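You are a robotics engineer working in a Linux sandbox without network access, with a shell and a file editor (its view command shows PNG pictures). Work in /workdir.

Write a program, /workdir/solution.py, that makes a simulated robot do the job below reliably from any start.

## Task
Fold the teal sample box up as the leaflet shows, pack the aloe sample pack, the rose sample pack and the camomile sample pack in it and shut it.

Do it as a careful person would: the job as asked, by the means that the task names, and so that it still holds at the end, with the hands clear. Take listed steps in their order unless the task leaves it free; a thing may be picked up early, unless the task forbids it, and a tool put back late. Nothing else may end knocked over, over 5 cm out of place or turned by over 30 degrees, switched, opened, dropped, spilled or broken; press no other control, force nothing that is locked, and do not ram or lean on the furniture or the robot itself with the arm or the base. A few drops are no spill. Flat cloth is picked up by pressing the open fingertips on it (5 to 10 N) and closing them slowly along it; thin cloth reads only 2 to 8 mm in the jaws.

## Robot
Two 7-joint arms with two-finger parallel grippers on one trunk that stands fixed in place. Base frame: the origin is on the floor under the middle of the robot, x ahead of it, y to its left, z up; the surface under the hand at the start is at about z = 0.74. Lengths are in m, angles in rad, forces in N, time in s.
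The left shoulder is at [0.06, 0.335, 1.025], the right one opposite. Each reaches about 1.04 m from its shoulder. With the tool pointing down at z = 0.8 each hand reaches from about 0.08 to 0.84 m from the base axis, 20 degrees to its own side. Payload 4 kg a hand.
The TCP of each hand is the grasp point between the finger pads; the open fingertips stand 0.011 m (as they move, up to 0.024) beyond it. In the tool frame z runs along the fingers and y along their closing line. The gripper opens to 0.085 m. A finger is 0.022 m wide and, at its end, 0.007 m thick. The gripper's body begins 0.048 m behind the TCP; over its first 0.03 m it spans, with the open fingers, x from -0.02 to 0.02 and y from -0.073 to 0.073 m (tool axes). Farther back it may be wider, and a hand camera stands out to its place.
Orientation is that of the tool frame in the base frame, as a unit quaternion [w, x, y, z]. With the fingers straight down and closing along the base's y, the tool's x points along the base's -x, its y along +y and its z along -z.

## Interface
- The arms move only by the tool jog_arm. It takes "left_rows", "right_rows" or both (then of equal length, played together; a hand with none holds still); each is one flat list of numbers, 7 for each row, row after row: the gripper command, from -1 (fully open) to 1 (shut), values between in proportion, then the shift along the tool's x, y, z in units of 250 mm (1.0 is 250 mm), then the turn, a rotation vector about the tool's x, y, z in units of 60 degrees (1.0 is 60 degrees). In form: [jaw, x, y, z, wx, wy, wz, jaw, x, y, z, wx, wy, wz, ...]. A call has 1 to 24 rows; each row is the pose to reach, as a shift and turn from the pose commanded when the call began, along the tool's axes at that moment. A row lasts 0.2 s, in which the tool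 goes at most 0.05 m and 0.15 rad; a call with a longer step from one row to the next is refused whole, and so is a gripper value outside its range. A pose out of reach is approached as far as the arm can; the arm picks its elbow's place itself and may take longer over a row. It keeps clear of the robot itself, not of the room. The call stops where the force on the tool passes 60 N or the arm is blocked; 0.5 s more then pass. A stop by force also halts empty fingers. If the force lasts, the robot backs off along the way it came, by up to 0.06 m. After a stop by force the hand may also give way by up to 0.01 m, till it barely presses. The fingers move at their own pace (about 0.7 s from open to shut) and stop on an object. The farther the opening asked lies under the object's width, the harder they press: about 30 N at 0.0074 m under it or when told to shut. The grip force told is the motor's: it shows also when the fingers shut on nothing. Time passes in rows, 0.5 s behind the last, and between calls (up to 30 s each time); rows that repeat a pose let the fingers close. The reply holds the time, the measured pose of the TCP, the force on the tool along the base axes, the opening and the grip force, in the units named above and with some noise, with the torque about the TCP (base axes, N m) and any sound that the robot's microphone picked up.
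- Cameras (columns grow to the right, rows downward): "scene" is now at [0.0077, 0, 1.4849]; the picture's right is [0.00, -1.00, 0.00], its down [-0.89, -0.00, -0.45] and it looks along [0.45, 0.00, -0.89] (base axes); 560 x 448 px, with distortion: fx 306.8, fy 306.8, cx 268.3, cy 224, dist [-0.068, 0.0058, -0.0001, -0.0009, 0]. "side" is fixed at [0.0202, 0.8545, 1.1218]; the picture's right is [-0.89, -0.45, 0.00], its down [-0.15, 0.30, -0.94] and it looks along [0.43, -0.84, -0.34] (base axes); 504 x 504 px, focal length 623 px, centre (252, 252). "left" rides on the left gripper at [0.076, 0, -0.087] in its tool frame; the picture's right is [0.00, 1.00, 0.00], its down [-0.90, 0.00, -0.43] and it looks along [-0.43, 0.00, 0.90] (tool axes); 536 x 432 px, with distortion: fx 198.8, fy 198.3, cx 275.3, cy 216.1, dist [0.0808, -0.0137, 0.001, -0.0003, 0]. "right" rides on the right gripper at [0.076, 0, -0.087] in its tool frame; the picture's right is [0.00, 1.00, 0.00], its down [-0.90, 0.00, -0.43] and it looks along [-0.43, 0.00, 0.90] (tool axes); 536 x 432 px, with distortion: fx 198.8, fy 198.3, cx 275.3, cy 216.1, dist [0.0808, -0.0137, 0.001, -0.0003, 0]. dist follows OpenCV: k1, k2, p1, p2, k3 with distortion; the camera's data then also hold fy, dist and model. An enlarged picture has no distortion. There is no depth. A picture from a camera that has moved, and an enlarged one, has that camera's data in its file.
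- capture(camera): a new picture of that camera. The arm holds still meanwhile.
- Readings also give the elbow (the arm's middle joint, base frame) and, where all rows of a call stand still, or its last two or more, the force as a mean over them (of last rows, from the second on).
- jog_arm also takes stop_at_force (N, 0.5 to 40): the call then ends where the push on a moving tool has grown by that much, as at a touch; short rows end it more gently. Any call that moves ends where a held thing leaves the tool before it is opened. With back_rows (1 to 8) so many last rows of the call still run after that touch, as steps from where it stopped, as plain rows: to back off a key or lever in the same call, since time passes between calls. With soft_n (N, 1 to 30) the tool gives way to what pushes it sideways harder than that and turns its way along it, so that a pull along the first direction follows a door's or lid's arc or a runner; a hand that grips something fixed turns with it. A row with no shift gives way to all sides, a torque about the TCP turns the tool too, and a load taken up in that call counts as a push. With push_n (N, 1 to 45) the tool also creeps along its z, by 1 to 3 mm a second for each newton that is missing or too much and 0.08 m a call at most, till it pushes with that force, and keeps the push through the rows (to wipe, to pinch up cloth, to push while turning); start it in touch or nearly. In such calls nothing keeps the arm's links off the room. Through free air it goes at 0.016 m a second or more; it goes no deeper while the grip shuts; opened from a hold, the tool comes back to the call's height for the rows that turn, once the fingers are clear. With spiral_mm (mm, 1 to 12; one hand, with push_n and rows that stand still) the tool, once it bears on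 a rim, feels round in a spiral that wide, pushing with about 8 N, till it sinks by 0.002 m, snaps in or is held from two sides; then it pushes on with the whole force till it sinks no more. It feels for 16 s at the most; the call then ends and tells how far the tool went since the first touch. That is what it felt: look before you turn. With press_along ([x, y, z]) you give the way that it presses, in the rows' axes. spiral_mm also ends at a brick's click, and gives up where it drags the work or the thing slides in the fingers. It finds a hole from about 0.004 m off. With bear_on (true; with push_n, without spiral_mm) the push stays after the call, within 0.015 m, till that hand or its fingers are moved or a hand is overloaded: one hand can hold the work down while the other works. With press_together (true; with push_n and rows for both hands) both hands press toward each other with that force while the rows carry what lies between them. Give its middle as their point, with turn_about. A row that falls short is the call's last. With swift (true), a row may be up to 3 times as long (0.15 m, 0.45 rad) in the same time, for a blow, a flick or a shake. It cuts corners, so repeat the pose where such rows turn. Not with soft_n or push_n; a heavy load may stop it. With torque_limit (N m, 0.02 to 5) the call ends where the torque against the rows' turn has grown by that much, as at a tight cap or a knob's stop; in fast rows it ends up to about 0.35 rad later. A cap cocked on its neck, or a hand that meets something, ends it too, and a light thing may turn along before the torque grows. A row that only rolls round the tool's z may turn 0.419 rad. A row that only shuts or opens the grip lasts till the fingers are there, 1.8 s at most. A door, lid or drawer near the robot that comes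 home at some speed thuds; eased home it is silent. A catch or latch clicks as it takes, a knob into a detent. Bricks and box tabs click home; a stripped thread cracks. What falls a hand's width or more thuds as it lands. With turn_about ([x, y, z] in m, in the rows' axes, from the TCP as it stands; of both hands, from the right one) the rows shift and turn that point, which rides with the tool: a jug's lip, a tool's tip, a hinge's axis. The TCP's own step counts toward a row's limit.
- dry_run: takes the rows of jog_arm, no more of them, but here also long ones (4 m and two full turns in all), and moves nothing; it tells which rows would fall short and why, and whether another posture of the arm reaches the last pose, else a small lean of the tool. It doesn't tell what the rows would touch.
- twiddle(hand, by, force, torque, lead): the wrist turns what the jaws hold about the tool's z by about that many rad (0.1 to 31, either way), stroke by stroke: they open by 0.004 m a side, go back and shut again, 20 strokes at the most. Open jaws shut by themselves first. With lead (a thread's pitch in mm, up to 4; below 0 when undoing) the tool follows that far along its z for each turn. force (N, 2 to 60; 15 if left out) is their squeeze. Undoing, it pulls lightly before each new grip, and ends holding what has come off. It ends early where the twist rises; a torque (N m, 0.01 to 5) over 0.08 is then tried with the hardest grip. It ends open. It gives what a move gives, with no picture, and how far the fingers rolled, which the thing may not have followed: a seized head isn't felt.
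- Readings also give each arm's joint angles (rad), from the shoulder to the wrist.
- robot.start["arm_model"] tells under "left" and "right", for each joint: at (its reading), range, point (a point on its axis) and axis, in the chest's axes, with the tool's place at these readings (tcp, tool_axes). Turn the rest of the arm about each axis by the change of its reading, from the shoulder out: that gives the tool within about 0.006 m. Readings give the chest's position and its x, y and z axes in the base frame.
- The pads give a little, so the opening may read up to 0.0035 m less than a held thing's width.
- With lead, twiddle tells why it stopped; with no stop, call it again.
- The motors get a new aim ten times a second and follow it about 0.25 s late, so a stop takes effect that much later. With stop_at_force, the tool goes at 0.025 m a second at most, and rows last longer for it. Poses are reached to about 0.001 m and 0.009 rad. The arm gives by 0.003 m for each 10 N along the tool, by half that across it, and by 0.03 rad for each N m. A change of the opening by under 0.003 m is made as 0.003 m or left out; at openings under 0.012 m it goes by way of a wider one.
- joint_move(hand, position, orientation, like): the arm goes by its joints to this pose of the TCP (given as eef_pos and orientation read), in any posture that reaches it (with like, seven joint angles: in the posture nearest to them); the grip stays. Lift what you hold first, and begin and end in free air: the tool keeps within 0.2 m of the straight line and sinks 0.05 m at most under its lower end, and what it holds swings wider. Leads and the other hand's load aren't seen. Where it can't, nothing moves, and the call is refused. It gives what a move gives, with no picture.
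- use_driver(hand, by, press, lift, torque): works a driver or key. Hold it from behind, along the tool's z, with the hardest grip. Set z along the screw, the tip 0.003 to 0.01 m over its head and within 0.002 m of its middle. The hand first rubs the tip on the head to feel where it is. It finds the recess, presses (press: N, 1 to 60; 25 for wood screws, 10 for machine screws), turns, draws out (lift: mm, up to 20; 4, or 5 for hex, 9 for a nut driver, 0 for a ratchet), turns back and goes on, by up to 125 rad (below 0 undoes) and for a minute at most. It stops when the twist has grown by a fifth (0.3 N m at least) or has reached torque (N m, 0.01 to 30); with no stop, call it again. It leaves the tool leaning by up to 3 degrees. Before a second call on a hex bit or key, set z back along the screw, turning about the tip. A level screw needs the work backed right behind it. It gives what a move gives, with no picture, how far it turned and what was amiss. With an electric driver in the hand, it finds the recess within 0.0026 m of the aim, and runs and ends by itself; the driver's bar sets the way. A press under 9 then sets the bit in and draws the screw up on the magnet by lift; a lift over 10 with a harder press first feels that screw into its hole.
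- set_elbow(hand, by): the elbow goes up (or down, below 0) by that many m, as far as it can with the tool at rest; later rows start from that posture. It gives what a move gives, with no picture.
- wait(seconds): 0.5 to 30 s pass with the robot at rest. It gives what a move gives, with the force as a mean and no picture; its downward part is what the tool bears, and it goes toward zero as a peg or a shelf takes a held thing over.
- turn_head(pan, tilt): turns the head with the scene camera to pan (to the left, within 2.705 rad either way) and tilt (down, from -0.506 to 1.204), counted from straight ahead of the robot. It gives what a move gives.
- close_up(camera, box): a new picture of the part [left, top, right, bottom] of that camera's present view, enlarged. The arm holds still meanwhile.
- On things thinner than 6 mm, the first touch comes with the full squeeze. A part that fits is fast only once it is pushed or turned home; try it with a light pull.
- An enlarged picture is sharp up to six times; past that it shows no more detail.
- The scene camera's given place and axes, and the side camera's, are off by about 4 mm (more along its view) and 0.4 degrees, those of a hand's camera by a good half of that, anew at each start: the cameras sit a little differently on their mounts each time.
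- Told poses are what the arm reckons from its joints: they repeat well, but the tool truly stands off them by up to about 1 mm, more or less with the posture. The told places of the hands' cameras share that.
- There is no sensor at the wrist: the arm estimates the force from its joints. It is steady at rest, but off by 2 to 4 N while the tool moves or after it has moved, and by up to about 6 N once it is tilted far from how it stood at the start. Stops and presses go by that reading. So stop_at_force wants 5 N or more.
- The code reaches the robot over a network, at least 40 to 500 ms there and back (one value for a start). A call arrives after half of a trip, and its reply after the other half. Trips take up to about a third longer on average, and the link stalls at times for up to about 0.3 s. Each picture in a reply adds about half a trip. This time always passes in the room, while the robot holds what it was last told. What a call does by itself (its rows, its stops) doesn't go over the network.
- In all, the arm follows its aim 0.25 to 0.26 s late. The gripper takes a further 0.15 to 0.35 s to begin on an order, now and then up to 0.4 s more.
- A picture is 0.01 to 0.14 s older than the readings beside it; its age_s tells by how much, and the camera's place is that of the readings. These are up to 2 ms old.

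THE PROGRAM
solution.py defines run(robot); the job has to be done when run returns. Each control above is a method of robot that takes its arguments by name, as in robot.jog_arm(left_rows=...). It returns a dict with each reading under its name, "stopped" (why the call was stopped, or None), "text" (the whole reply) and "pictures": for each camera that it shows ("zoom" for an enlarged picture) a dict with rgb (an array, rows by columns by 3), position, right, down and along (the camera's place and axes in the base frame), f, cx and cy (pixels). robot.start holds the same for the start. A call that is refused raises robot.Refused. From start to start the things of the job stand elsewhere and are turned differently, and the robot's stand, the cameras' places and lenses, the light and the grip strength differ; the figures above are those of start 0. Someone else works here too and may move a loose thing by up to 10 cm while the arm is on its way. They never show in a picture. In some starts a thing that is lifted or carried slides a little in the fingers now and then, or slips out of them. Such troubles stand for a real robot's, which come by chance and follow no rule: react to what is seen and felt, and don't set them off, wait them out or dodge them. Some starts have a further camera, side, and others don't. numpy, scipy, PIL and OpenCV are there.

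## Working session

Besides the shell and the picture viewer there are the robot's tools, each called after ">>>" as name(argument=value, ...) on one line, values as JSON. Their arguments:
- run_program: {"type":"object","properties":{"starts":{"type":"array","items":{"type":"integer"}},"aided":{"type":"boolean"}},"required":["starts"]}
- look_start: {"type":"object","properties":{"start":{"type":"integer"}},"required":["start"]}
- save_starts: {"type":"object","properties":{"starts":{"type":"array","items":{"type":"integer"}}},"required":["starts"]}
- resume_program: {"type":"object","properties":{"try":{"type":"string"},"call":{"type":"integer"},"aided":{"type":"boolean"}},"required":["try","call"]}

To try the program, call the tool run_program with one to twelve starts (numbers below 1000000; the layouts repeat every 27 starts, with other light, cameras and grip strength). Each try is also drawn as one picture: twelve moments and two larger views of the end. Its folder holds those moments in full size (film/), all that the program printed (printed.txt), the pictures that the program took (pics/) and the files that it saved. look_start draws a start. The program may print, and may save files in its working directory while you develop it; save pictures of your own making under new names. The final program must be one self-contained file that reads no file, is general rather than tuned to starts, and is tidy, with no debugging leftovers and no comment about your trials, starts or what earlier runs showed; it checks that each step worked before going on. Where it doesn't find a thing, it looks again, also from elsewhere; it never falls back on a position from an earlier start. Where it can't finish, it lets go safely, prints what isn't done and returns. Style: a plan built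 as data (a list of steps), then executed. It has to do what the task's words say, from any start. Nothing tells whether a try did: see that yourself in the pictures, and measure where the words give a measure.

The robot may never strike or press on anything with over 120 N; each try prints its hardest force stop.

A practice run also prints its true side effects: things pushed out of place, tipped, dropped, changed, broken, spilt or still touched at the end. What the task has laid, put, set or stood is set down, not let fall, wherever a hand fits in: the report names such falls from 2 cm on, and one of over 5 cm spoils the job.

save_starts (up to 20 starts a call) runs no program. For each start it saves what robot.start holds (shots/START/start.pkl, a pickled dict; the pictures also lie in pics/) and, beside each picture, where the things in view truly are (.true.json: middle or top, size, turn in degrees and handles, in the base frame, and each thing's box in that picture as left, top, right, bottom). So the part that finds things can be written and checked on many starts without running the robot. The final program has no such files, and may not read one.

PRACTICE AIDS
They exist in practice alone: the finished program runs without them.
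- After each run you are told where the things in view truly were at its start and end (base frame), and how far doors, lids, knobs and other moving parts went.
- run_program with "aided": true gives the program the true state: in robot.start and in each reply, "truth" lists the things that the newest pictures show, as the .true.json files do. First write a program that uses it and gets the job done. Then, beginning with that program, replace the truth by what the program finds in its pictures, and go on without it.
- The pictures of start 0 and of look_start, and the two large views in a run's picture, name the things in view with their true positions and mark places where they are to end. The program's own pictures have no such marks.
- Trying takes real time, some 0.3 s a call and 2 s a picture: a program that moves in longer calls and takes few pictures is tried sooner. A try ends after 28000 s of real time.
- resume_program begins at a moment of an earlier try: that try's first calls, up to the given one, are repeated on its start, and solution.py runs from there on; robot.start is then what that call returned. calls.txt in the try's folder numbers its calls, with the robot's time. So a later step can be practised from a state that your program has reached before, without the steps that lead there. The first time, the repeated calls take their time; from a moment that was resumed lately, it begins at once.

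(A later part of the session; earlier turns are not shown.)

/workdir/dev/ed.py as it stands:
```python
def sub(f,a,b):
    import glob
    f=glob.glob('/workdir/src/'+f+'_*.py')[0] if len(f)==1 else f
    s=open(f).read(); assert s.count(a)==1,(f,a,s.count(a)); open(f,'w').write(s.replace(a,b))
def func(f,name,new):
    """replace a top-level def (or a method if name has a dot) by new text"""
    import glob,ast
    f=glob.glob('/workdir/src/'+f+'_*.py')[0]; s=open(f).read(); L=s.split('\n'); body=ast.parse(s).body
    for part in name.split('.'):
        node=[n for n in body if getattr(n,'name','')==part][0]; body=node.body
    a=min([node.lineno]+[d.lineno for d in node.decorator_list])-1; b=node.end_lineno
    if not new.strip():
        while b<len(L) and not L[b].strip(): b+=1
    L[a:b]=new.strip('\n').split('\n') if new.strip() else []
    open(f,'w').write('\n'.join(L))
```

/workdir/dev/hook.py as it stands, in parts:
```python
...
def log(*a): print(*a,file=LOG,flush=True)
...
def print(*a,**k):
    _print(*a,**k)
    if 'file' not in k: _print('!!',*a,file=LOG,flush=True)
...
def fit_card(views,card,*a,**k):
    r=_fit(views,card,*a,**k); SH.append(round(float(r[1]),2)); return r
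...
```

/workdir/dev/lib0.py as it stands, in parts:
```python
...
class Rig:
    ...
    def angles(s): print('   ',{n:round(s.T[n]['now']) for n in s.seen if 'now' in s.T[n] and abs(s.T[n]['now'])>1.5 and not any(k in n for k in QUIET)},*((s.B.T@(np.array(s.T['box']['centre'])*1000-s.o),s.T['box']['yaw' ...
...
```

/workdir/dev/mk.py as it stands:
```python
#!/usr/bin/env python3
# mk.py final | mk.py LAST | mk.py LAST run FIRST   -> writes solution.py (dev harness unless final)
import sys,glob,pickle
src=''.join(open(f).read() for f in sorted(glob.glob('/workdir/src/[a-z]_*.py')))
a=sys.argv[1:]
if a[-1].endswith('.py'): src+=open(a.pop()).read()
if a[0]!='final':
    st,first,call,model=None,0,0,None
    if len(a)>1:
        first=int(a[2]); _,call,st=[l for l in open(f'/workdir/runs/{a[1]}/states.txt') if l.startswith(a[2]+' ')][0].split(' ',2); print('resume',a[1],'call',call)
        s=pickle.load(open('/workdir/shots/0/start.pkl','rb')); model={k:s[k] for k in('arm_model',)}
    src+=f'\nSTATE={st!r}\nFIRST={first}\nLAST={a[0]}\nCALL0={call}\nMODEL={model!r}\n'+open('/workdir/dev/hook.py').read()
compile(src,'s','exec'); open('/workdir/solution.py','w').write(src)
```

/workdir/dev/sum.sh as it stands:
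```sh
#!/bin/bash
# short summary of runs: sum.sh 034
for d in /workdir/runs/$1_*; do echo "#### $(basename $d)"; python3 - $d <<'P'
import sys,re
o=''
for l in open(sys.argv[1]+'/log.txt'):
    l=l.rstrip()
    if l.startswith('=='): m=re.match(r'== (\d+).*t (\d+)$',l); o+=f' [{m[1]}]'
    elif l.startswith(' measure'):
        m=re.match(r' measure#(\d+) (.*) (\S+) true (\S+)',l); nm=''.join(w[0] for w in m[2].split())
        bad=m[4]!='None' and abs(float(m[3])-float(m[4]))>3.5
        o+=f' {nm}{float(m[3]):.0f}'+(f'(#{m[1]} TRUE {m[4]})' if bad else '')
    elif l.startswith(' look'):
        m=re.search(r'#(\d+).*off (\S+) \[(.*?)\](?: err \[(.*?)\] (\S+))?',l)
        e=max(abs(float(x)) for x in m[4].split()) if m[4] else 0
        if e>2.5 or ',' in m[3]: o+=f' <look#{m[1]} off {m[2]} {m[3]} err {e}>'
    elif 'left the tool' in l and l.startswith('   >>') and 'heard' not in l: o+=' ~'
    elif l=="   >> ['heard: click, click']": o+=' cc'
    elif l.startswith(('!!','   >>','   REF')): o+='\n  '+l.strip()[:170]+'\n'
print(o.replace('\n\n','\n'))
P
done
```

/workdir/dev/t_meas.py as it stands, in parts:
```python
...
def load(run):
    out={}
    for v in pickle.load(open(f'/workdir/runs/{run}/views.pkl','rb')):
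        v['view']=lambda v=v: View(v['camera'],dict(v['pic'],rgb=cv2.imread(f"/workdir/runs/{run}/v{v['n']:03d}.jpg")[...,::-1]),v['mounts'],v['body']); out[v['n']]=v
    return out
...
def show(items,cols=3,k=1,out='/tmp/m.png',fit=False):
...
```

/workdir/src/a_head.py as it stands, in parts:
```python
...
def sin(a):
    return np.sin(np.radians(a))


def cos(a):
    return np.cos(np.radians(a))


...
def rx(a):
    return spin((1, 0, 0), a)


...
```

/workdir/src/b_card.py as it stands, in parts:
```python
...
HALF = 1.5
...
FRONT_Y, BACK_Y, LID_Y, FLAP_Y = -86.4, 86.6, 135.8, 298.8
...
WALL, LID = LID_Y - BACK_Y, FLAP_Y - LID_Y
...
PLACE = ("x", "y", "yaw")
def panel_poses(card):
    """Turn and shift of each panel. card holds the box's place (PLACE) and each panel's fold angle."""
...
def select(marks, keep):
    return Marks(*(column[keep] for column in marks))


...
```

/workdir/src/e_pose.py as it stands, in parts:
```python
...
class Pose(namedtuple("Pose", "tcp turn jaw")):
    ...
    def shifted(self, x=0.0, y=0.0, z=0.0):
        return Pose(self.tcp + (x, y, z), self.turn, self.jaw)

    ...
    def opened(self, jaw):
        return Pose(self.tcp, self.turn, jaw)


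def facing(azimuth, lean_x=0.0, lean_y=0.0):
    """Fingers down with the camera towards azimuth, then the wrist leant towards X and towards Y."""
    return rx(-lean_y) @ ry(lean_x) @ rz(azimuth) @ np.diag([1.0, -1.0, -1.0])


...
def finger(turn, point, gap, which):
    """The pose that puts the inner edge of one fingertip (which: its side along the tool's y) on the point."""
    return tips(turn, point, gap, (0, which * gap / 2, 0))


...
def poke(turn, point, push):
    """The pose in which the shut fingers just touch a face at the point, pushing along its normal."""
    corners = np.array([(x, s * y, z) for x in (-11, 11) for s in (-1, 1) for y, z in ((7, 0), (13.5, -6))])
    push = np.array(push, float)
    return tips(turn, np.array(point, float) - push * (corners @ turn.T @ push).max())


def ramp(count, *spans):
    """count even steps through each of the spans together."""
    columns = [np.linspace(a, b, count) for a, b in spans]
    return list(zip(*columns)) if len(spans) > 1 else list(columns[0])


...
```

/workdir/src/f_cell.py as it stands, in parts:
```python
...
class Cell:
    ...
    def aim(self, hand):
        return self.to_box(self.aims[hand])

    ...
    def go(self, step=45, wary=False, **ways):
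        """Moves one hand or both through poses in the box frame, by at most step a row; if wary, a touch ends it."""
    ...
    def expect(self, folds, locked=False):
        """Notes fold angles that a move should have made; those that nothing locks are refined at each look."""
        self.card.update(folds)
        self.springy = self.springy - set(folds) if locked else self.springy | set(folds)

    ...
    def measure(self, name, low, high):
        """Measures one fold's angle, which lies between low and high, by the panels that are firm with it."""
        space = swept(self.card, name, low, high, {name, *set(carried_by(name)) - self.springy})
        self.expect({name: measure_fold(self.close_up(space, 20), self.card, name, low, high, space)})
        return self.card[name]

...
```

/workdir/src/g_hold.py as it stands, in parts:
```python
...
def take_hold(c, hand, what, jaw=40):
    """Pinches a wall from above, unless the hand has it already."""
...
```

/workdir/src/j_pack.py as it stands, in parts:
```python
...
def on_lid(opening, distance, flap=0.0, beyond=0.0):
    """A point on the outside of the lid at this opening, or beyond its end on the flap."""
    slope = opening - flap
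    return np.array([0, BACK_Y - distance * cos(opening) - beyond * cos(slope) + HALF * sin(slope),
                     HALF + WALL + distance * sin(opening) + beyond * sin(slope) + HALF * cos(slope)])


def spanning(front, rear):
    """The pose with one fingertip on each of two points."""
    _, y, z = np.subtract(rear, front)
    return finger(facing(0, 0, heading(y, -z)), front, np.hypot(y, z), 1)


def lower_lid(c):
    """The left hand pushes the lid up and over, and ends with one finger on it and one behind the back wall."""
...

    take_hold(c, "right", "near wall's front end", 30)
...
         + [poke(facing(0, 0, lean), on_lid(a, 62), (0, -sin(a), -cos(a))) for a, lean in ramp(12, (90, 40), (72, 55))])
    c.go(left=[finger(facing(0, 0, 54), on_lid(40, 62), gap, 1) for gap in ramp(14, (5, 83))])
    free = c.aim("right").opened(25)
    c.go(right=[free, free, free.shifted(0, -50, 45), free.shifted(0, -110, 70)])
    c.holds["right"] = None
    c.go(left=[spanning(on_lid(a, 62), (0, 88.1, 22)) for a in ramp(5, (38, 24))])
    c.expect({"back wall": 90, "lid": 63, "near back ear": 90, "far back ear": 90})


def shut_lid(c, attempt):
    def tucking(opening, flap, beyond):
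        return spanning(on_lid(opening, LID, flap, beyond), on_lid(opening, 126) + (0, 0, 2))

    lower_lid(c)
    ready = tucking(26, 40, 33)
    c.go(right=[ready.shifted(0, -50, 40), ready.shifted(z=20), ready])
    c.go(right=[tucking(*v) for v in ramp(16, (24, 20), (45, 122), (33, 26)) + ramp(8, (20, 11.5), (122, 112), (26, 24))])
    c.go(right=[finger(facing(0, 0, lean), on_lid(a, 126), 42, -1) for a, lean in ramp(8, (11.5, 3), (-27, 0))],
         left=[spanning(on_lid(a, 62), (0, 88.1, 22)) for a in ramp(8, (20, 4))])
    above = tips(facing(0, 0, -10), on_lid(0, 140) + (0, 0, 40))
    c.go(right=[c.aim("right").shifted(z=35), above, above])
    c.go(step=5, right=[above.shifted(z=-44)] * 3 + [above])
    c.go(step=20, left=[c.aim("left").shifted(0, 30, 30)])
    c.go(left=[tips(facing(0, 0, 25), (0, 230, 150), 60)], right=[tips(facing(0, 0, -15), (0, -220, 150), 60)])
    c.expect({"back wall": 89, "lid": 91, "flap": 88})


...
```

```bash
cd /workdir && cat src/c_see.py src/d_body.py
```

```text
# ---------------------------------------------------------------- seeing

MOUNT_DOUBT = {"scene": np.array([4, 4, 7, 0.4, 0.4, 0.4]), "left": np.array([2.5, 2.5, 4, 0.25, 0.25, 0.25])}
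MOUNT_DOUBT["right"] = MOUNT_DOUBT["left"]


class View:
    """A picture and its camera. mounts holds each camera's error of place and turn, body the robot as balls."""

    def __init__(self, camera, picture, mounts, body):
        self.camera, self.mounts, self.body = camera, mounts, body
        self.rgb = np.asarray(picture["rgb"], np.float32)
        self.size = np.array(self.rgb.shape[1::-1])
        self.position = in_room(picture["position"])
        self.axes = np.array([picture[k] for k in ("right", "down", "along")], float)
        self.focal = np.array([picture["f"], picture.get("fy", picture["f"])])
        self.centre = np.array([picture["cx"], picture["cy"]]) - 0.5
        self.dist = np.array(picture.get("dist", np.zeros(5)), float)
        r, g, b = cv2.split(cv2.GaussianBlur(self.rgb, (0, 0), 0.6))
        self.teal = np.clip(((np.minimum(g, b) - r) / (g + 25) - 0.08) / 0.25, 0, 1)
        self.hue, self.saturation, self.value = cv2.split(cv2.cvtColor(cv2.merge([r, g, b]) / 255, cv2.COLOR_RGB2HSV))
        brown = (abs(self.hue - 30) < 14) & (self.saturation > 0.22) & (self.value > 0.3)
        self.wood_hue = np.median(self.hue[brown]) if brown.any() else 33
        self.wood = ((abs(self.hue - self.wood_hue) < 8) & (self.saturation > 0.22) & (self.value > 0.3)).astype(np.float32)

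    def eye(self):
        return self.position + self.mounts[self.camera][:3] @ self.axes

    def grain(self, points):
        """The size of a pixel at these points."""
        return (points - self.position) @ self.axes[2] / self.focal[0]

    def project(self, points):
        local = (points - self.eye()) @ (spin(self.mounts[self.camera][3:], 1) @ self.axes).T
        x, y = (np.clip(local[..., k] / np.maximum(local[..., 2], 1), -2, 2) for k in (0, 1))
        k1, k2, p1, p2, k3 = self.dist
        rr = np.minimum(x * x + y * y, 3.5)
        bulge = 1 + rr * (k1 + rr * (k2 + rr * k3))
        return np.stack([x * bulge + 2 * p1 * x * y + p2 * (rr + 2 * x * x),
                         y * bulge + p1 * (rr + 2 * y * y) + 2 * p2 * x * y], -1) * self.focal + self.centre

    def shows(self, points):
        """Which points lie in the picture and are not hidden by the robot."""
        pixels, rays = self.project(points), unit(points - self.eye())
        clear = ((pixels > 4) & (pixels < self.size - 5)).all(-1)
        for centre, radius in self.body:
            offset = centre - self.eye()
            depth = rays @ offset
            clear &= (offset @ offset - depth ** 2 > radius ** 2) | (depth < 0)
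        return clear

    @staticmethod
    def sample(image, pixels):
        return cv2.remap(image, pixels.astype(np.float32), None, cv2.INTER_LINEAR)

    def from_above(self, image, centre, reach, cell, height=0.0):
        """The image laid on a level plane; rows run along y, columns along x. Also gives each cell's place."""
        steps = np.arange(-reach, reach + cell / 2, cell)
        grid = np.dstack([*np.meshgrid(centre[0] + steps, centre[1] + steps), np.full((len(steps),) * 2, height)])
        return self.sample(image.astype(np.float32), self.project(grid)), grid

    def shadow(self, points):
        """Where on the bench these points appear to lie."""
        rays = points - self.eye()
        return (self.eye() - rays * self.eye()[2] / rays[:, 2:])[:, :2]


def search_card(view, card, reach, turns):
    """The place, within reach and these turns of the expected one, at which the card's shape fits best."""
    cell, span, best = 4, 480, (-np.inf, card)
    teal, _ = view.from_above(view.teal - view.wood, (card["x"], card["y"]), reach + span, cell)
    for turn in turns:
        trial, shape = dict(card, yaw=card["yaw"] + turn), np.zeros((2 * span // cell + 1,) * 2, np.float32)
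        for name, (matrix, shift) in panel_poses(trial).items():
            shadow = view.shadow(PANELS[name].outline @ matrix.T + shift) - (card["x"], card["y"])
            cv2.fillConvexPoly(shape, np.round((shadow + span) / cell).astype(np.int32), 1)
        _, score, _, (column, row) = cv2.minMaxLoc(cv2.matchTemplate(teal, shape, cv2.TM_CCORR))
        if score > best[0]:
            best = (score, dict(trial, x=card["x"] - reach + column * cell, y=card["y"] - reach + row * cell))
    return best[1]


def find_borders(view, card, reach):
    """Looks within reach of each expected border for the true one: marks, pixels, normals, share found."""
    marks, poses = borders(card, view), panel_poses(card)
    if not len(marks.panel):
        return marks, np.zeros((0, 2)), np.zeros((0, 2)), 0.0
    points = placed(poses, marks.panel, marks.point)
    pixels = view.project(points)
    along, outward = (view.project(placed(poses, marks.panel, marks.point + v)) - pixels
                      for v in (marks.along, marks.outward))
    normals = unit(along[:, ::-1] * (1, -1))
    normals *= np.sign((normals * outward).sum(1))[:, None]
    width = np.ceil(max(reach / np.median(view.grain(points)), 1.5))
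    steps = np.arange(-width - 2, width + 2.1, 0.25)
    profile = view.sample(view.teal, pixels[:, None] + steps[:, None] * normals[:, None])
    inner, outer, steps = profile[:, 2:-14], profile[:, 14:-2], steps[8:-8]
    level = (inner + outer) / 2
    drops = (inner - outer > 0.5) & (profile[:, 8:-8] >= level) & (profile[:, 9:-7] < level + 0.05)
    nearest = np.where(drops, abs(steps), np.inf).argmin(1)
    found = drops.any(1)
    pixels = pixels + (steps[nearest, None] + 0.125) * normals
    return select(marks, found), pixels[found], normals[found], found.mean()


def fit_card(views, card, doubts, reaches=(8, 5, 3, 1.5), calibrate=False):
    """Fits the values named in doubts, and with calibrate the cameras' mounts, to the borders in the views.

    Gives the card and the share of the expected borders that the worst view shows where the fit puts them.
    """
    names, mounts = list(doubts), views[0].mounts
    cameras = sorted({view.camera for view in views}) if calibrate else []
    prior = np.r_[[card[name] for name in names], np.zeros(6 * len(cameras))]
    doubt = np.concatenate([list(doubts.values())] + [MOUNT_DOUBT[camera] for camera in cameras])
    trust = np.array([1.0 if turn[2, 2] > 0.7 else 0.3 for turn, _ in panel_poses(card).values()])

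    def adopt(values):
        mounts.update(zip(cameras, values[len(names):].reshape(-1, 6).copy()))
        return {**card, **dict(zip(names, values))}

    def errors(values, matches):
        poses = panel_poses(adopt(values))
        misses = np.concatenate([((view.project(placed(poses, marks.panel, marks.point)) - pixels) * normals).sum(1)
                                 * trust[marks.panel] for view, (marks, pixels, normals, _) in zip(views, matches)])
        return np.r_[np.sign(misses) * np.sqrt(np.log1p(misses ** 2)), (values - prior) / doubt]

    values = np.concatenate([prior[:len(names)]] + [mounts[camera] for camera in cameras])
    for reach in reaches:
        matches = [find_borders(view, adopt(values), reach) for view in views]
        values = least_squares(errors, values, args=(matches,), x_scale="jac", max_nfev=12, xtol=1e-4, ftol=1e-4).x
    return adopt(values), min(find_borders(view, adopt(values), 1.5)[3] for view in views)


def corners(card, names=PANELS):
    poses = panel_poses(card)
    return np.vstack([PANELS[name].outline @ poses[name][0].T + poses[name][1] for name in names])


def swept(card, name, low, high, panels):
    """Corners of the space that these panels take while one fold goes from low to high."""
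    return np.vstack([corners({**card, name: angle}, panels) for angle in np.linspace(low, high, 5)])


def measure_fold(view, card, name, low, high, space):
    """The fold angle between low and high at which the drawn card is most like the picture of that space."""
    eye, shadow, moving = view.eye(), view.shadow(space), carried_by(name)
    first, last = shadow.min(0) - 3, shadow.max(0) + 3
    seen, grid = view.from_above(view.teal, (first + last) / 2, (last - first).max() / 2,
                                 np.sqrt((last - first).prod() / 15000))
    seen, grid = seen.ravel(), grid.reshape(-1, 3)
    keep = ((grid[:, :2] > first) & (grid[:, :2] < last)).all(1) & view.shows(grid)
    seen, rays = seen[keep], unit(grid[keep] - eye)
    depth, teal = cast({n: pose for n, pose in panel_poses(card).items() if n not in moving}, eye, rays)

    def unlikeness(angle):
        poses = panel_poses({**card, name: angle})
        own_depth, own_teal = cast({n: poses[n] for n in moving}, eye, rays)
        return abs(np.where(own_depth < depth, own_teal, teal) - seen).sum()

    rough = min(np.arange(low, high + 1, 2.0), key=unlikeness)
    return min(rough + np.arange(-1.5, 1.6, 0.5), key=unlikeness)


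def find_bench_edge(views, card):
    """The bench's front edge as (x at y = 0, heading of its normal), or None."""
    across, along, best = np.arange(card["x"] - 380, card["x"] - 50), np.arange(-350, 450, 8) + card["y"], (0.3, None)
    for angle in np.arange(-10, 10.1, 0.5):
        grid = np.dstack([*np.meshgrid(across, along), np.zeros((len(along), len(across)))]) @ rz(angle).T
        bench = sum(view.sample(view.wood, view.project(grid)) for view in views)
        known = sum(view.sample(1 - view.teal, view.project(grid)) for view in views)
        rise = np.convolve(bench.sum(0) / (known.sum(0) + 5), [1] * 8 + [-1] * 8, "valid") / 8
        if rise.max() > best[0]:
            best = (rise.max(), (across[rise.argmax() + 9] / cos(angle), angle))
    return best[1]


Pack = namedtuple("Pack", "centre heading outline")
PACK_HUES = {"aloe": (45, 112), "rose": (-85, -24), "camomile": (9, 38)}


def find_pack(view, name, centre, reach, height=16.0):
    """The patch of a pack's size and colour (hues counted from the wood's) near centre, or None."""
    low, high = PACK_HUES[name]
    hue = (view.hue - view.wood_hue + 180) % 360 - 180
    coloured = (hue > low) & (hue < high) & (view.value > 0.3) & (view.saturation > (0.42 if name == "camomile" else 0.16))
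    mask, grid = view.from_above(coloured, centre, reach, 1.0, height)
    mask = cv2.morphologyEx((mask > 0.5).astype(np.uint8), cv2.MORPH_OPEN, np.ones((3, 3)))
    mask = cv2.morphologyEx(mask, cv2.MORPH_CLOSE, np.ones((7, 7)))
    found = []
    for contour in cv2.findContours(mask, cv2.RETR_EXTERNAL, cv2.CHAIN_APPROX_SIMPLE)[0]:
        hull = cv2.convexHull(contour)
        middle, sides, angle = cv2.minAreaRect(hull)
        misfit = abs(max(sides) - 100) + abs(min(sides) - 52)
        if misfit < 40 and cv2.contourArea(contour) > 1500:
            outline = cv2.boxPoints((middle, sides, angle)) + grid[0, 0, :2]
            found.append((misfit, Pack(outline.mean(0), angle + (90 if sides[1] > sides[0] else 0), outline)))
    return min(found, key=lambda item: item[0])[1] if found else None


def tool_pose(readings, hand):
    w, x, y, z = readings[hand + "_orientation"]
    return in_room(readings[hand + "_eef_pos"]), Rotation.from_quat([x, y, z, w]).as_matrix()


def robot_body(readings, camera):
    """Balls (centre, radius) that cover the arms, as far as they can get in this camera's way."""
    balls = []
    for hand in HANDS:
        tcp, turn = tool_pose(readings, hand)
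        half = readings[hand + "_finger_gap"] * 500
        parts = [((0, s * y, z), r) for s in (-1, 1)
                 for y, z, r in ((half + 5, 8, 18), (half + 12, -18, 22), (half / 2 + 30, -42, 26), (42, -70, 32))]
        parts.append(((0, 0, -70), 38))
        if camera != hand:
            parts += [((80, y, -100), 30) for y in (-35, 0, 35)] + [((0, 0, z), 48) for z in range(-270, -100, 40)]
            parts += [((-50, 0, -110), 30), ((0, 0, -310), 68)]
            elbow, wrist = in_room(readings[hand + "_elbow"]), tcp - 310 * turn[:, 2]
            balls += [(elbow + (end - elbow) * k / 10, 48) for end in (wrist, SHOULDERS[hand]) for k in range(10)]
        balls += [(tcp + turn @ centre, radius) for centre, radius in parts]
    return balls
```

```bash
cd /workdir && cat > /tmp/e.py <<'E'
import sys; sys.path.insert(0,'/workdir/dev')
from ed import *
func('j','lower_lid','''
def lower_lid(c):
    """The left hand pushes the lid up and over, and ends with one finger on it and one behind the back wall."""
    def under(back, distance, lean):
        point = rx(back) @ (0, distance, -HALF) + (0, BACK_Y, HALF)
        return poke(facing(0, 0, lean), point, (0, -sin(back), cos(back)))

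    take_hold(c, "right", "near wall's front end", 30)
    first = (c.measure("back wall", 10, 95) - 4, 185, 68)
    c.go(left=[under(*first).shifted(0, 85, 95), under(*first).shifted(0, 62, 10)])
    c.go(step=12, left=[under(*values) for values in ramp(12, *zip(first, (90, WALL + 62, 72)))]
         + [poke(facing(0, 0, lean), on_lid(a, 62), (0, -sin(a), -cos(a))) for a, lean in ramp(12, (90, 40), (72, 55))])
    c.go(left=[finger(facing(0, 0, 54), on_lid(40, 62), gap, 1) for gap in ramp(14, (5, 83))])
    free = c.aim("right").opened(25)
    c.go(right=[free, free, free.shifted(0, -50, 45), free.shifted(0, -110, 70)])
    c.holds["right"] = None
    c.go(left=[spanning(on_lid(a, 62), (0, 88.1, 22)) for a in ramp(5, (38, 24))])
    c.expect({"back wall": 90, "lid": 63, "near back ear": 90, "far back ear": 90})
''')
E
python3 /tmp/e.py && python3 dev/mk.py None 037_start133 21
```

```text
resume 037_start133 call 218
```

>>> resume_program(try="037_start133", call=218, aided=true)

```text
start 133: the program ran to its end; ended at 533 s after 23 calls; force stops 0; side effects: none; picture: runs/038_start133/film.png
truly, at the start (base frame, m): teal sample box middle [0.425, 0.104, 0.741], turned 27.0 degrees; aloe sample pack middle [0.274, -0.19, 0.752], turned -69.0 degrees; teal sample box inside top [0.424, 0.106, 0.743], turned 27.0 degrees; rose sample pack middle [0.404, -0.18, 0.752], turned -105.0 degrees; camomile sample pack middle [0.5, -0.196, 0.752], turned -95.0 degrees; teal sample box right back ear middle [0.487, 0.26, 0.741], turned to 0.0 degrees (shut 90.0, open 0.0); teal sample box right side middle [0.537, 0.162, 0.741], turned to 0.0 degrees (shut 90.0, open 0.0); sample box leaflet middle [0.734, 0.118, 0.873], turned -93.0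 degrees; teal sample box back wall middle [0.374, 0.204, 0.741], turned to -0.0 degrees (shut 90.0, open 0.0); teal sample box right lid wing middle [0.428, 0.354, 0.741], turned to 0.0 degrees (shut 90.0, open 0.0); teal sample box right front ear middle [0.588, 0.061, 0.741], turned to -0.0 degrees (shut 90.0, open 0.0); teal sample box lid middle [0.326, 0.298, 0.741], turned to 0.0 degrees (shut 90.0, open 0.0); teal sample box front wall middle [0.475, 0.005, 0.741], turned to -0.0 degrees (shut 90.0, open 0.0); teal sample box wall top middle [0.488, -0.02, 0.741], turned to -0.0 degrees (shut 90.0, open 0.0); teal sample box inner wall middle [0.5, -0.044, 0.741], turned to -0.0 degrees (shut 90.0, open 0.0); teal sample box left front ear middle [0.363, -0.053, 0.741], turned to -0.0 degrees (shut 90.0, open 0.0)
truly, at the end (base frame, m): teal sample box middle [0.43, 0.123, 0.741], turned 1.0 degrees; aloe sample pack middle [0.4, 0.087, 0.754]; teal sample box inside top [0.43, 0.125, 0.743], turned 1.0 degrees; rose sample pack middle [0.398, 0.164, 0.754]; camomile sample pack middle [0.486, 0.128, 0.754]; teal sample box wall top middle [0.432, 0.04, 0.791], turned to 89.6 degrees (shut 90.0, open 0.0); teal sample box front wall middle [0.432, 0.036, 0.766], turned to 89.4 degrees (shut 90.0, open 0.0); teal sample box inner wall middle [0.432, 0.043, 0.766], turned to 89.6 degrees (shut 90.0, open 0.0); teal sample box back wall middle [0.429, 0.211, 0.766], turned to 87.5 degrees (shut 90.0, open 0.0); teal sample box lid flap middle [0.432, 0.048, 0.765], turned to 85.4 degrees (shut 90.0, open 0.0); teal sample box right front ear middle [0.504, 0.041, 0.766], turned to 89.6 degrees (shut 90.0, open 0.0); teal sample box left front ear middle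 [0.36, 0.038, 0.766], turned to 89.6 degrees (shut 90.0, open 0.0); teal sample box left back ear middle [0.355, 0.205, 0.766], turned to 89.4 degrees (shut 90.0, open 0.0); teal sample box right back ear middle [0.503, 0.208, 0.766], turned to 89.4 degrees (shut 90.0, open 0.0); teal sample box lid middle [0.43, 0.13, 0.788], turned to 94.3 degrees (shut 90.0, open 0.0); teal sample box right side middle [0.532, 0.125, 0.766], turned to 89.8 degrees (shut 90.0, open 0.0)
truly, parts that move: teal sample box right back ear turns from 90 (shut) to 0 (open) degrees: 0 at the start, -49.6 to 152.2 on the way, 89.4 at the end; teal sample box right side turns from 90 (shut) to 0 (open) degrees: 0 at the start, 0 to 152.5 on the way, 89.8 at the end; teal sample box back wall turns from 90 (shut) to 0 (open) degrees: -0 at the start, -0.1 to 90.6 on the way, 87.5 at the end; teal sample box right lid wing turns from 90 (shut) to 0 (open) degrees: 0 at the start, 0 to 159.2 on the way, 90.1 at the end; teal sample box right front ear turns from 90 (shut) to 0 (open) degrees: -0 at the start, -49.7 to 127.2 on the way, 89.6 at the end; teal sample box lid turns from 90 (shut) to 0 (open) degrees: 0 at the start, -2.2 to 94.3 on the way, 94.3 at the end; teal sample box front wall turns from 90 (shut) to 0 (open) degrees: -0 at the start, -0 to 90.6 on the way, 89.4 at the end; teal sample box wall top turns from 90 (shut) to 0 (open) degrees: -0 at the start, -0 to 98.6 on the way, 89.6 at the end
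done to 21
```

```bash
cd /workdir && python3 - <<'E'
import sys; sys.path.insert(0,'/workdir/dev')
from ed import *
sub('j','above.shifted(z=-44)','above.shifted(z=-42)')
E
dev/sum.sh 037 | cut -c1-700 | grep -v "^  " | grep -v "^ <look\|^ bw" ; cat dev/t_meas.py
```

```text
#### 037_start1009
 [0] [1] [2] ns76 nfe-20 ns76
 ns80 nfe-31 ns80 [3] fs57 ~ fs79 fbe-26 fs79 [4] nfe78 [5] ffe78 [6] fw48 [7] [8] cc [9] [10] nbe92 [11] fbe94 [12] bw37 [13] fw59 [14] nw57 [15] bw0 nw90 [16] bw0 fw93 [17] bw35 f47 [18] [19] [20] [21] bw36

#### 037_start108
 [0] [1] [2] ns76 nfe-46(#40 TRUE -19.6) <look#43 off 0.2 0.66, 0.93, 0.66 err 1.3> ns76

#### 037_start112
 [0] [1] [2] ns88 nfe-23 ns88 [3] fs58 ~ fs79 fbe-26 fs79 [4] nfe77 [5] ffe78 [6] fw50 [7] [8] cc [9] <look#115 off 0.8 0.99 err 2.6> [10] nbe92 [11] fbe96 [12] bw37 [13] fw65(#143 TRUE 58.9) [14] nw58 [15] ~ bw6 nw91 [16] bw0 fw94 [17] bw34 <look#172 off 0.8 0.99 err 3.2> f49 [18] <look#181 off 0.5 0.98 err 3.2> <look#187 off 0.2 0.98 err 3.1> [19] <look#195 off 0.0 0.98 err 3.1> <look#201 off 0.0 0.98 err 3.1> [20] <look#209 off 0.0 0.98 err 3.1> <look#213 off 0.0 0.98 err 3.1> [21] <look#216 off 0.5 0.98 err 3.3> bw38(#219 TRUE 34.3) <look#234 off 8.6 1.0 err 2.8> l98(#235 TRUE 93.9)

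#### 037_start133
 [0] [1] [2] ns78 nfe-23 ns78 [3] fs58 ~ fs80 fbe-30 fs80 [4] nfe78 [5] ffe78 [6] fw50 [7] [8] cc [9] [10] nbe95 [11] fbe94 [12] bw36 [13] fw56 [14] nw58 [15] bw2 nw89 [16] bw-0 fw90 [17] bw36 f48 [18] [19] [20] [21] bw34

#### 037_start2047
 [0] [1] [2] ns86 nfe-18 ns86 [3] fs58 ~ fs80 fbe-28 fs80 [4] nfe78 [5] ffe78 [6] fw48 [7] [8] cc [9] [10] nbe92 [11] fbe94 [12] bw36 [13] fw59 [14] nw58 [15] bw2 nw92 [16] bw0 fw92 [17] bw34 f49 [18] [19] [20] [21] bw35

#### 037_start30011
 [0] [1] [2] <look#45 off 0.8 0.58, 0.73, 0.58 err 0.2> ns73 nfe-34(#47 TRUE -15.6) <look#50 off 0.2 0.64, 0.76, 0.64 err 0.2> ns73

# replay logged measures: t_meas.py run...
import sys,pickle,glob
exec(open('/workdir/dev/t_see.py').read().split("if __name__")[0])
def load(run):
    out={}
    for v in pickle.load(open(f'/workdir/runs/{run}/views.pkl','rb')):
        v['view']=lambda v=v: View(v['camera'],dict(v['pic'],rgb=cv2.imread(f"/workdir/runs/{run}/v{v['n']:03d}.jpg")[...,::-1]),v['mounts'],v['body']); out[v['n']]=v
    return out
def meas(v,name,low,high):
    space=swept(v['card'],name,low,high,{name,*set(carried_by(name))-v['springy']})
    return measure_fold(v['view'](),v['card'],name,low,high,space)
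def show(items,cols=3,k=1,out='/tmp/m.png',fit=False):
    ims=[]
    for run,n in items:
        v=load(run)[n]; V=v['view'](); card=v['card']
        if 'measure' in v: card={**card,v['measure'][0]:meas(v,*v['measure'])}
        elif fit: card,_=fit_card([V],card,{**dict.fromkeys(PLACE,30),**dict.fromkeys(sorted(v['springy']),5)})
        im=draw(V,card,k); cv2.putText(im,f"{run} {n} {v.get('measure','')}",(3,14),0,.5,(0,255,255),1); ims.append(cv2.resize(im,(int(560*k),int(448*k))))
    while len(ims)%cols: ims.append(ims[0]*0)
    cv2.imwrite(out,np.vstack([np.hstack(ims[i:i+cols]) for i in range(0,len(ims),cols)]))
if __name__=='__main__':
  for run in sys.argv[1:]:
    for n,v in load(run).items():
        if 'measure' in v: print(run,n,v['measure'],meas(v,*v['measure']),v['truth'].get(v['measure'][0],{}).get('now'))
```

```bash
cd /workdir && grep -n "z=-42" src/j_pack.py; cat > /tmp/s.py <<'E'
exec(open('/workdir/dev/t_meas.py').read().split("if __name__=='__main__':\n  for")[0])
show([('037_start108',40),('037_start30011',47),('037_start30011',45),('037_start2047',[n for n,v in load('037_start2047').items() if v.get('measure',('',))[0]=='near front ear'][0])],cols=2,fit=True)
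E
python3 /tmp/s.py
```

```text
140:    c.go(step=5, right=[above.shifted(z=-42)] * 3 + [above])
```

View /tmp/m.png

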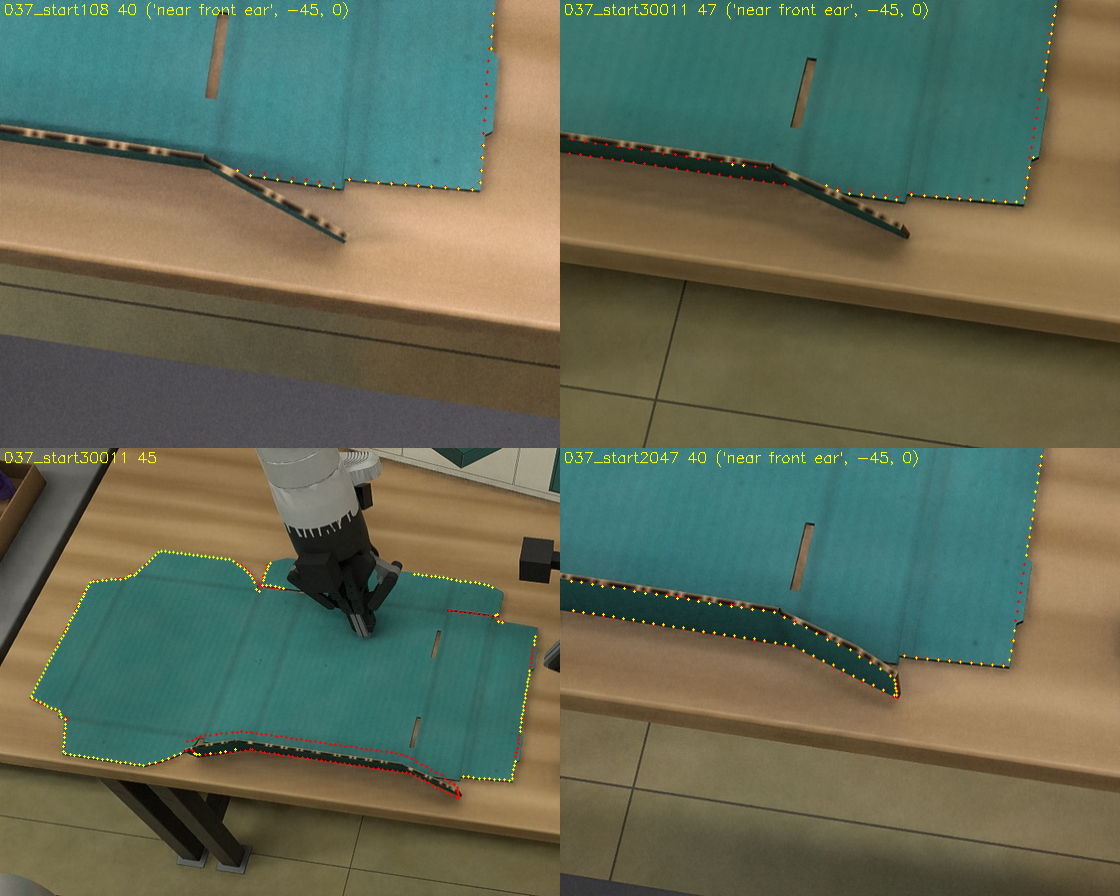

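```bash
cd /workdir && cat dev/t_look.py; grep -n "find_borders" dev/*.py | cut -c1-170; cp -r src /tmp/src_bak; python3 - <<'E'
import sys; sys.path.insert(0,'/workdir/dev')
from ed import *
sub('c','''    """Looks within reach of each expected border for the true one: marks, pixels, normals, share found."""
''','''    """Looks within reach of each expected border for the true one: marks, pixels, weighted normals, share found.

    Level panels weigh most, as their place hangs least on the fold angles.
    """
''')
sub('c','''    return select(marks, found), pixels[found], normals[found], found.mean()
''','''    weights = np.array([1.0 if turn[2, 2] > 0.7 else 0.3 for turn, _ in poses.values()])[marks.panel]
    return select(marks, found), pixels[found], (normals * weights[:, None])[found], np.average(found, weights=weights)
''')
sub('c','''    trust = np.array([1.0 if turn[2, 2] > 0.7 else 0.3 for turn, _ in panel_poses(card).values()])
''','')
sub('c','''                                 * trust[marks.panel] for view''','''                                 for view''')
E
grep -h " look#" runs/03[67]*/log.txt | sed 's/.*off [^ ]* \[\([^]]*\)\].*/\1/' | awk -F, '{print $NF}' | sort -n | head -12 | tr '\n' ' '
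```

```text
from t_meas import *
from multiprocessing import Pool
def one(run):
    G={}; import re
    ns=[int(m) for m in re.findall(r'look#(\d+)',open(f'/workdir/runs/{run}/log.txt').read())]; L=load(run)
    for n in ns:
        v=L[n]; c=v['card']
        if 'box' not in v['truth']: continue
        card,sh=fit_card([v['view']()],c,{**dict.fromkeys(PLACE,30),**dict.fromkeys(sorted(v['springy']),5)})
        g=(c['near side']>30)+0+(c['far side']>70)+(c['front wall']>80)+(c['far wing']>30)+(c['flap']>30)+(c['lid']>30)
        if sh>.4: G.setdefault(int(g),[]).append([*(np.array([card['x'],card['y']])-in_room(v['truth']['box']['centre'])[:2]),sh*10])
    return run.ljust(12)+' '.join(str(np.mean(v,0)) for v in G.values())
with Pool(6) as p: print('\n'.join(p.map(one,sys.argv[1:])))
dev/t_res.py:17:        m,px,nr,_=find_borders(V,card,4); P=placed(panel_poses(card),m.panel,m.point)
dev/t_see.py:18:    for p in find_borders(view,card,1.5)[1]: cv2.circle(im,tuple(np.round((p+.5)*k-.5).astype(int)),1,(0,255,255),-1)
dev/t_see.py:27:    print(s,np.array([c1[k] for k in PLACE])-tf,round(q1,2),np.array([c2[k] for k in PLACE])-tf,round(q2,2),[len(find_borders(v,c2,2)[1]) for v in V],roun
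 0.58  0.59  0.64  0.64  0.66  0.66  0.67  0.73  0.73  0.74 0.75 0.76 
```

```bash
cd /workdir/dev && cat > t_share.py <<'E'
from t_meas import *
import re
from multiprocessing import Pool
def one(run):
    ns=[int(m) for m in re.findall(r'look#(\d+)',open(f'/workdir/runs/{run}/log.txt').read())]; L=load(run); o=[]
    for n in ns:
        v=L[n]; o.append((round(float(fit_card([v['view']()],v['card'],{**dict.fromkeys(PLACE,30),**dict.fromkeys(sorted(v['springy']),5)})[1]),2),n))
    return run,sorted(o)[:6]
with Pool(6) as p:
    for r in p.map(one,sys.argv[1:]): print(*r)
E
OMP_NUM_THREADS=1 python3 t_share.py $(cd ../runs; ls -d 037*); cd ..; python3 dev/mk.py None
```

```text
037_start1009 [(0.89, 50), (0.89, 64), (0.89, 67), (0.9, 32), (0.91, 38), (0.91, 41)]
037_start108 [(0.86, 50), (0.88, 52), (0.88, 60), (0.88, 63), (0.88, 105), (0.88, 261)]
037_start112 [(0.9, 44), (0.9, 47), (0.91, 36), (0.91, 39), (0.92, 20), (0.93, 23)]
037_start133 [(0.85, 38), (0.88, 78), (0.88, 83), (0.89, 69), (0.9, 66), (0.9, 72)]
037_start2047 [(0.88, 49), (0.9, 46), (0.91, 32), (0.91, 41), (0.92, 22), (0.92, 38)]
037_start30011 [(0.76, 65), (0.77, 45), (0.8, 50), (0.8, 61), (0.81, 37), (0.82, 57)]
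```

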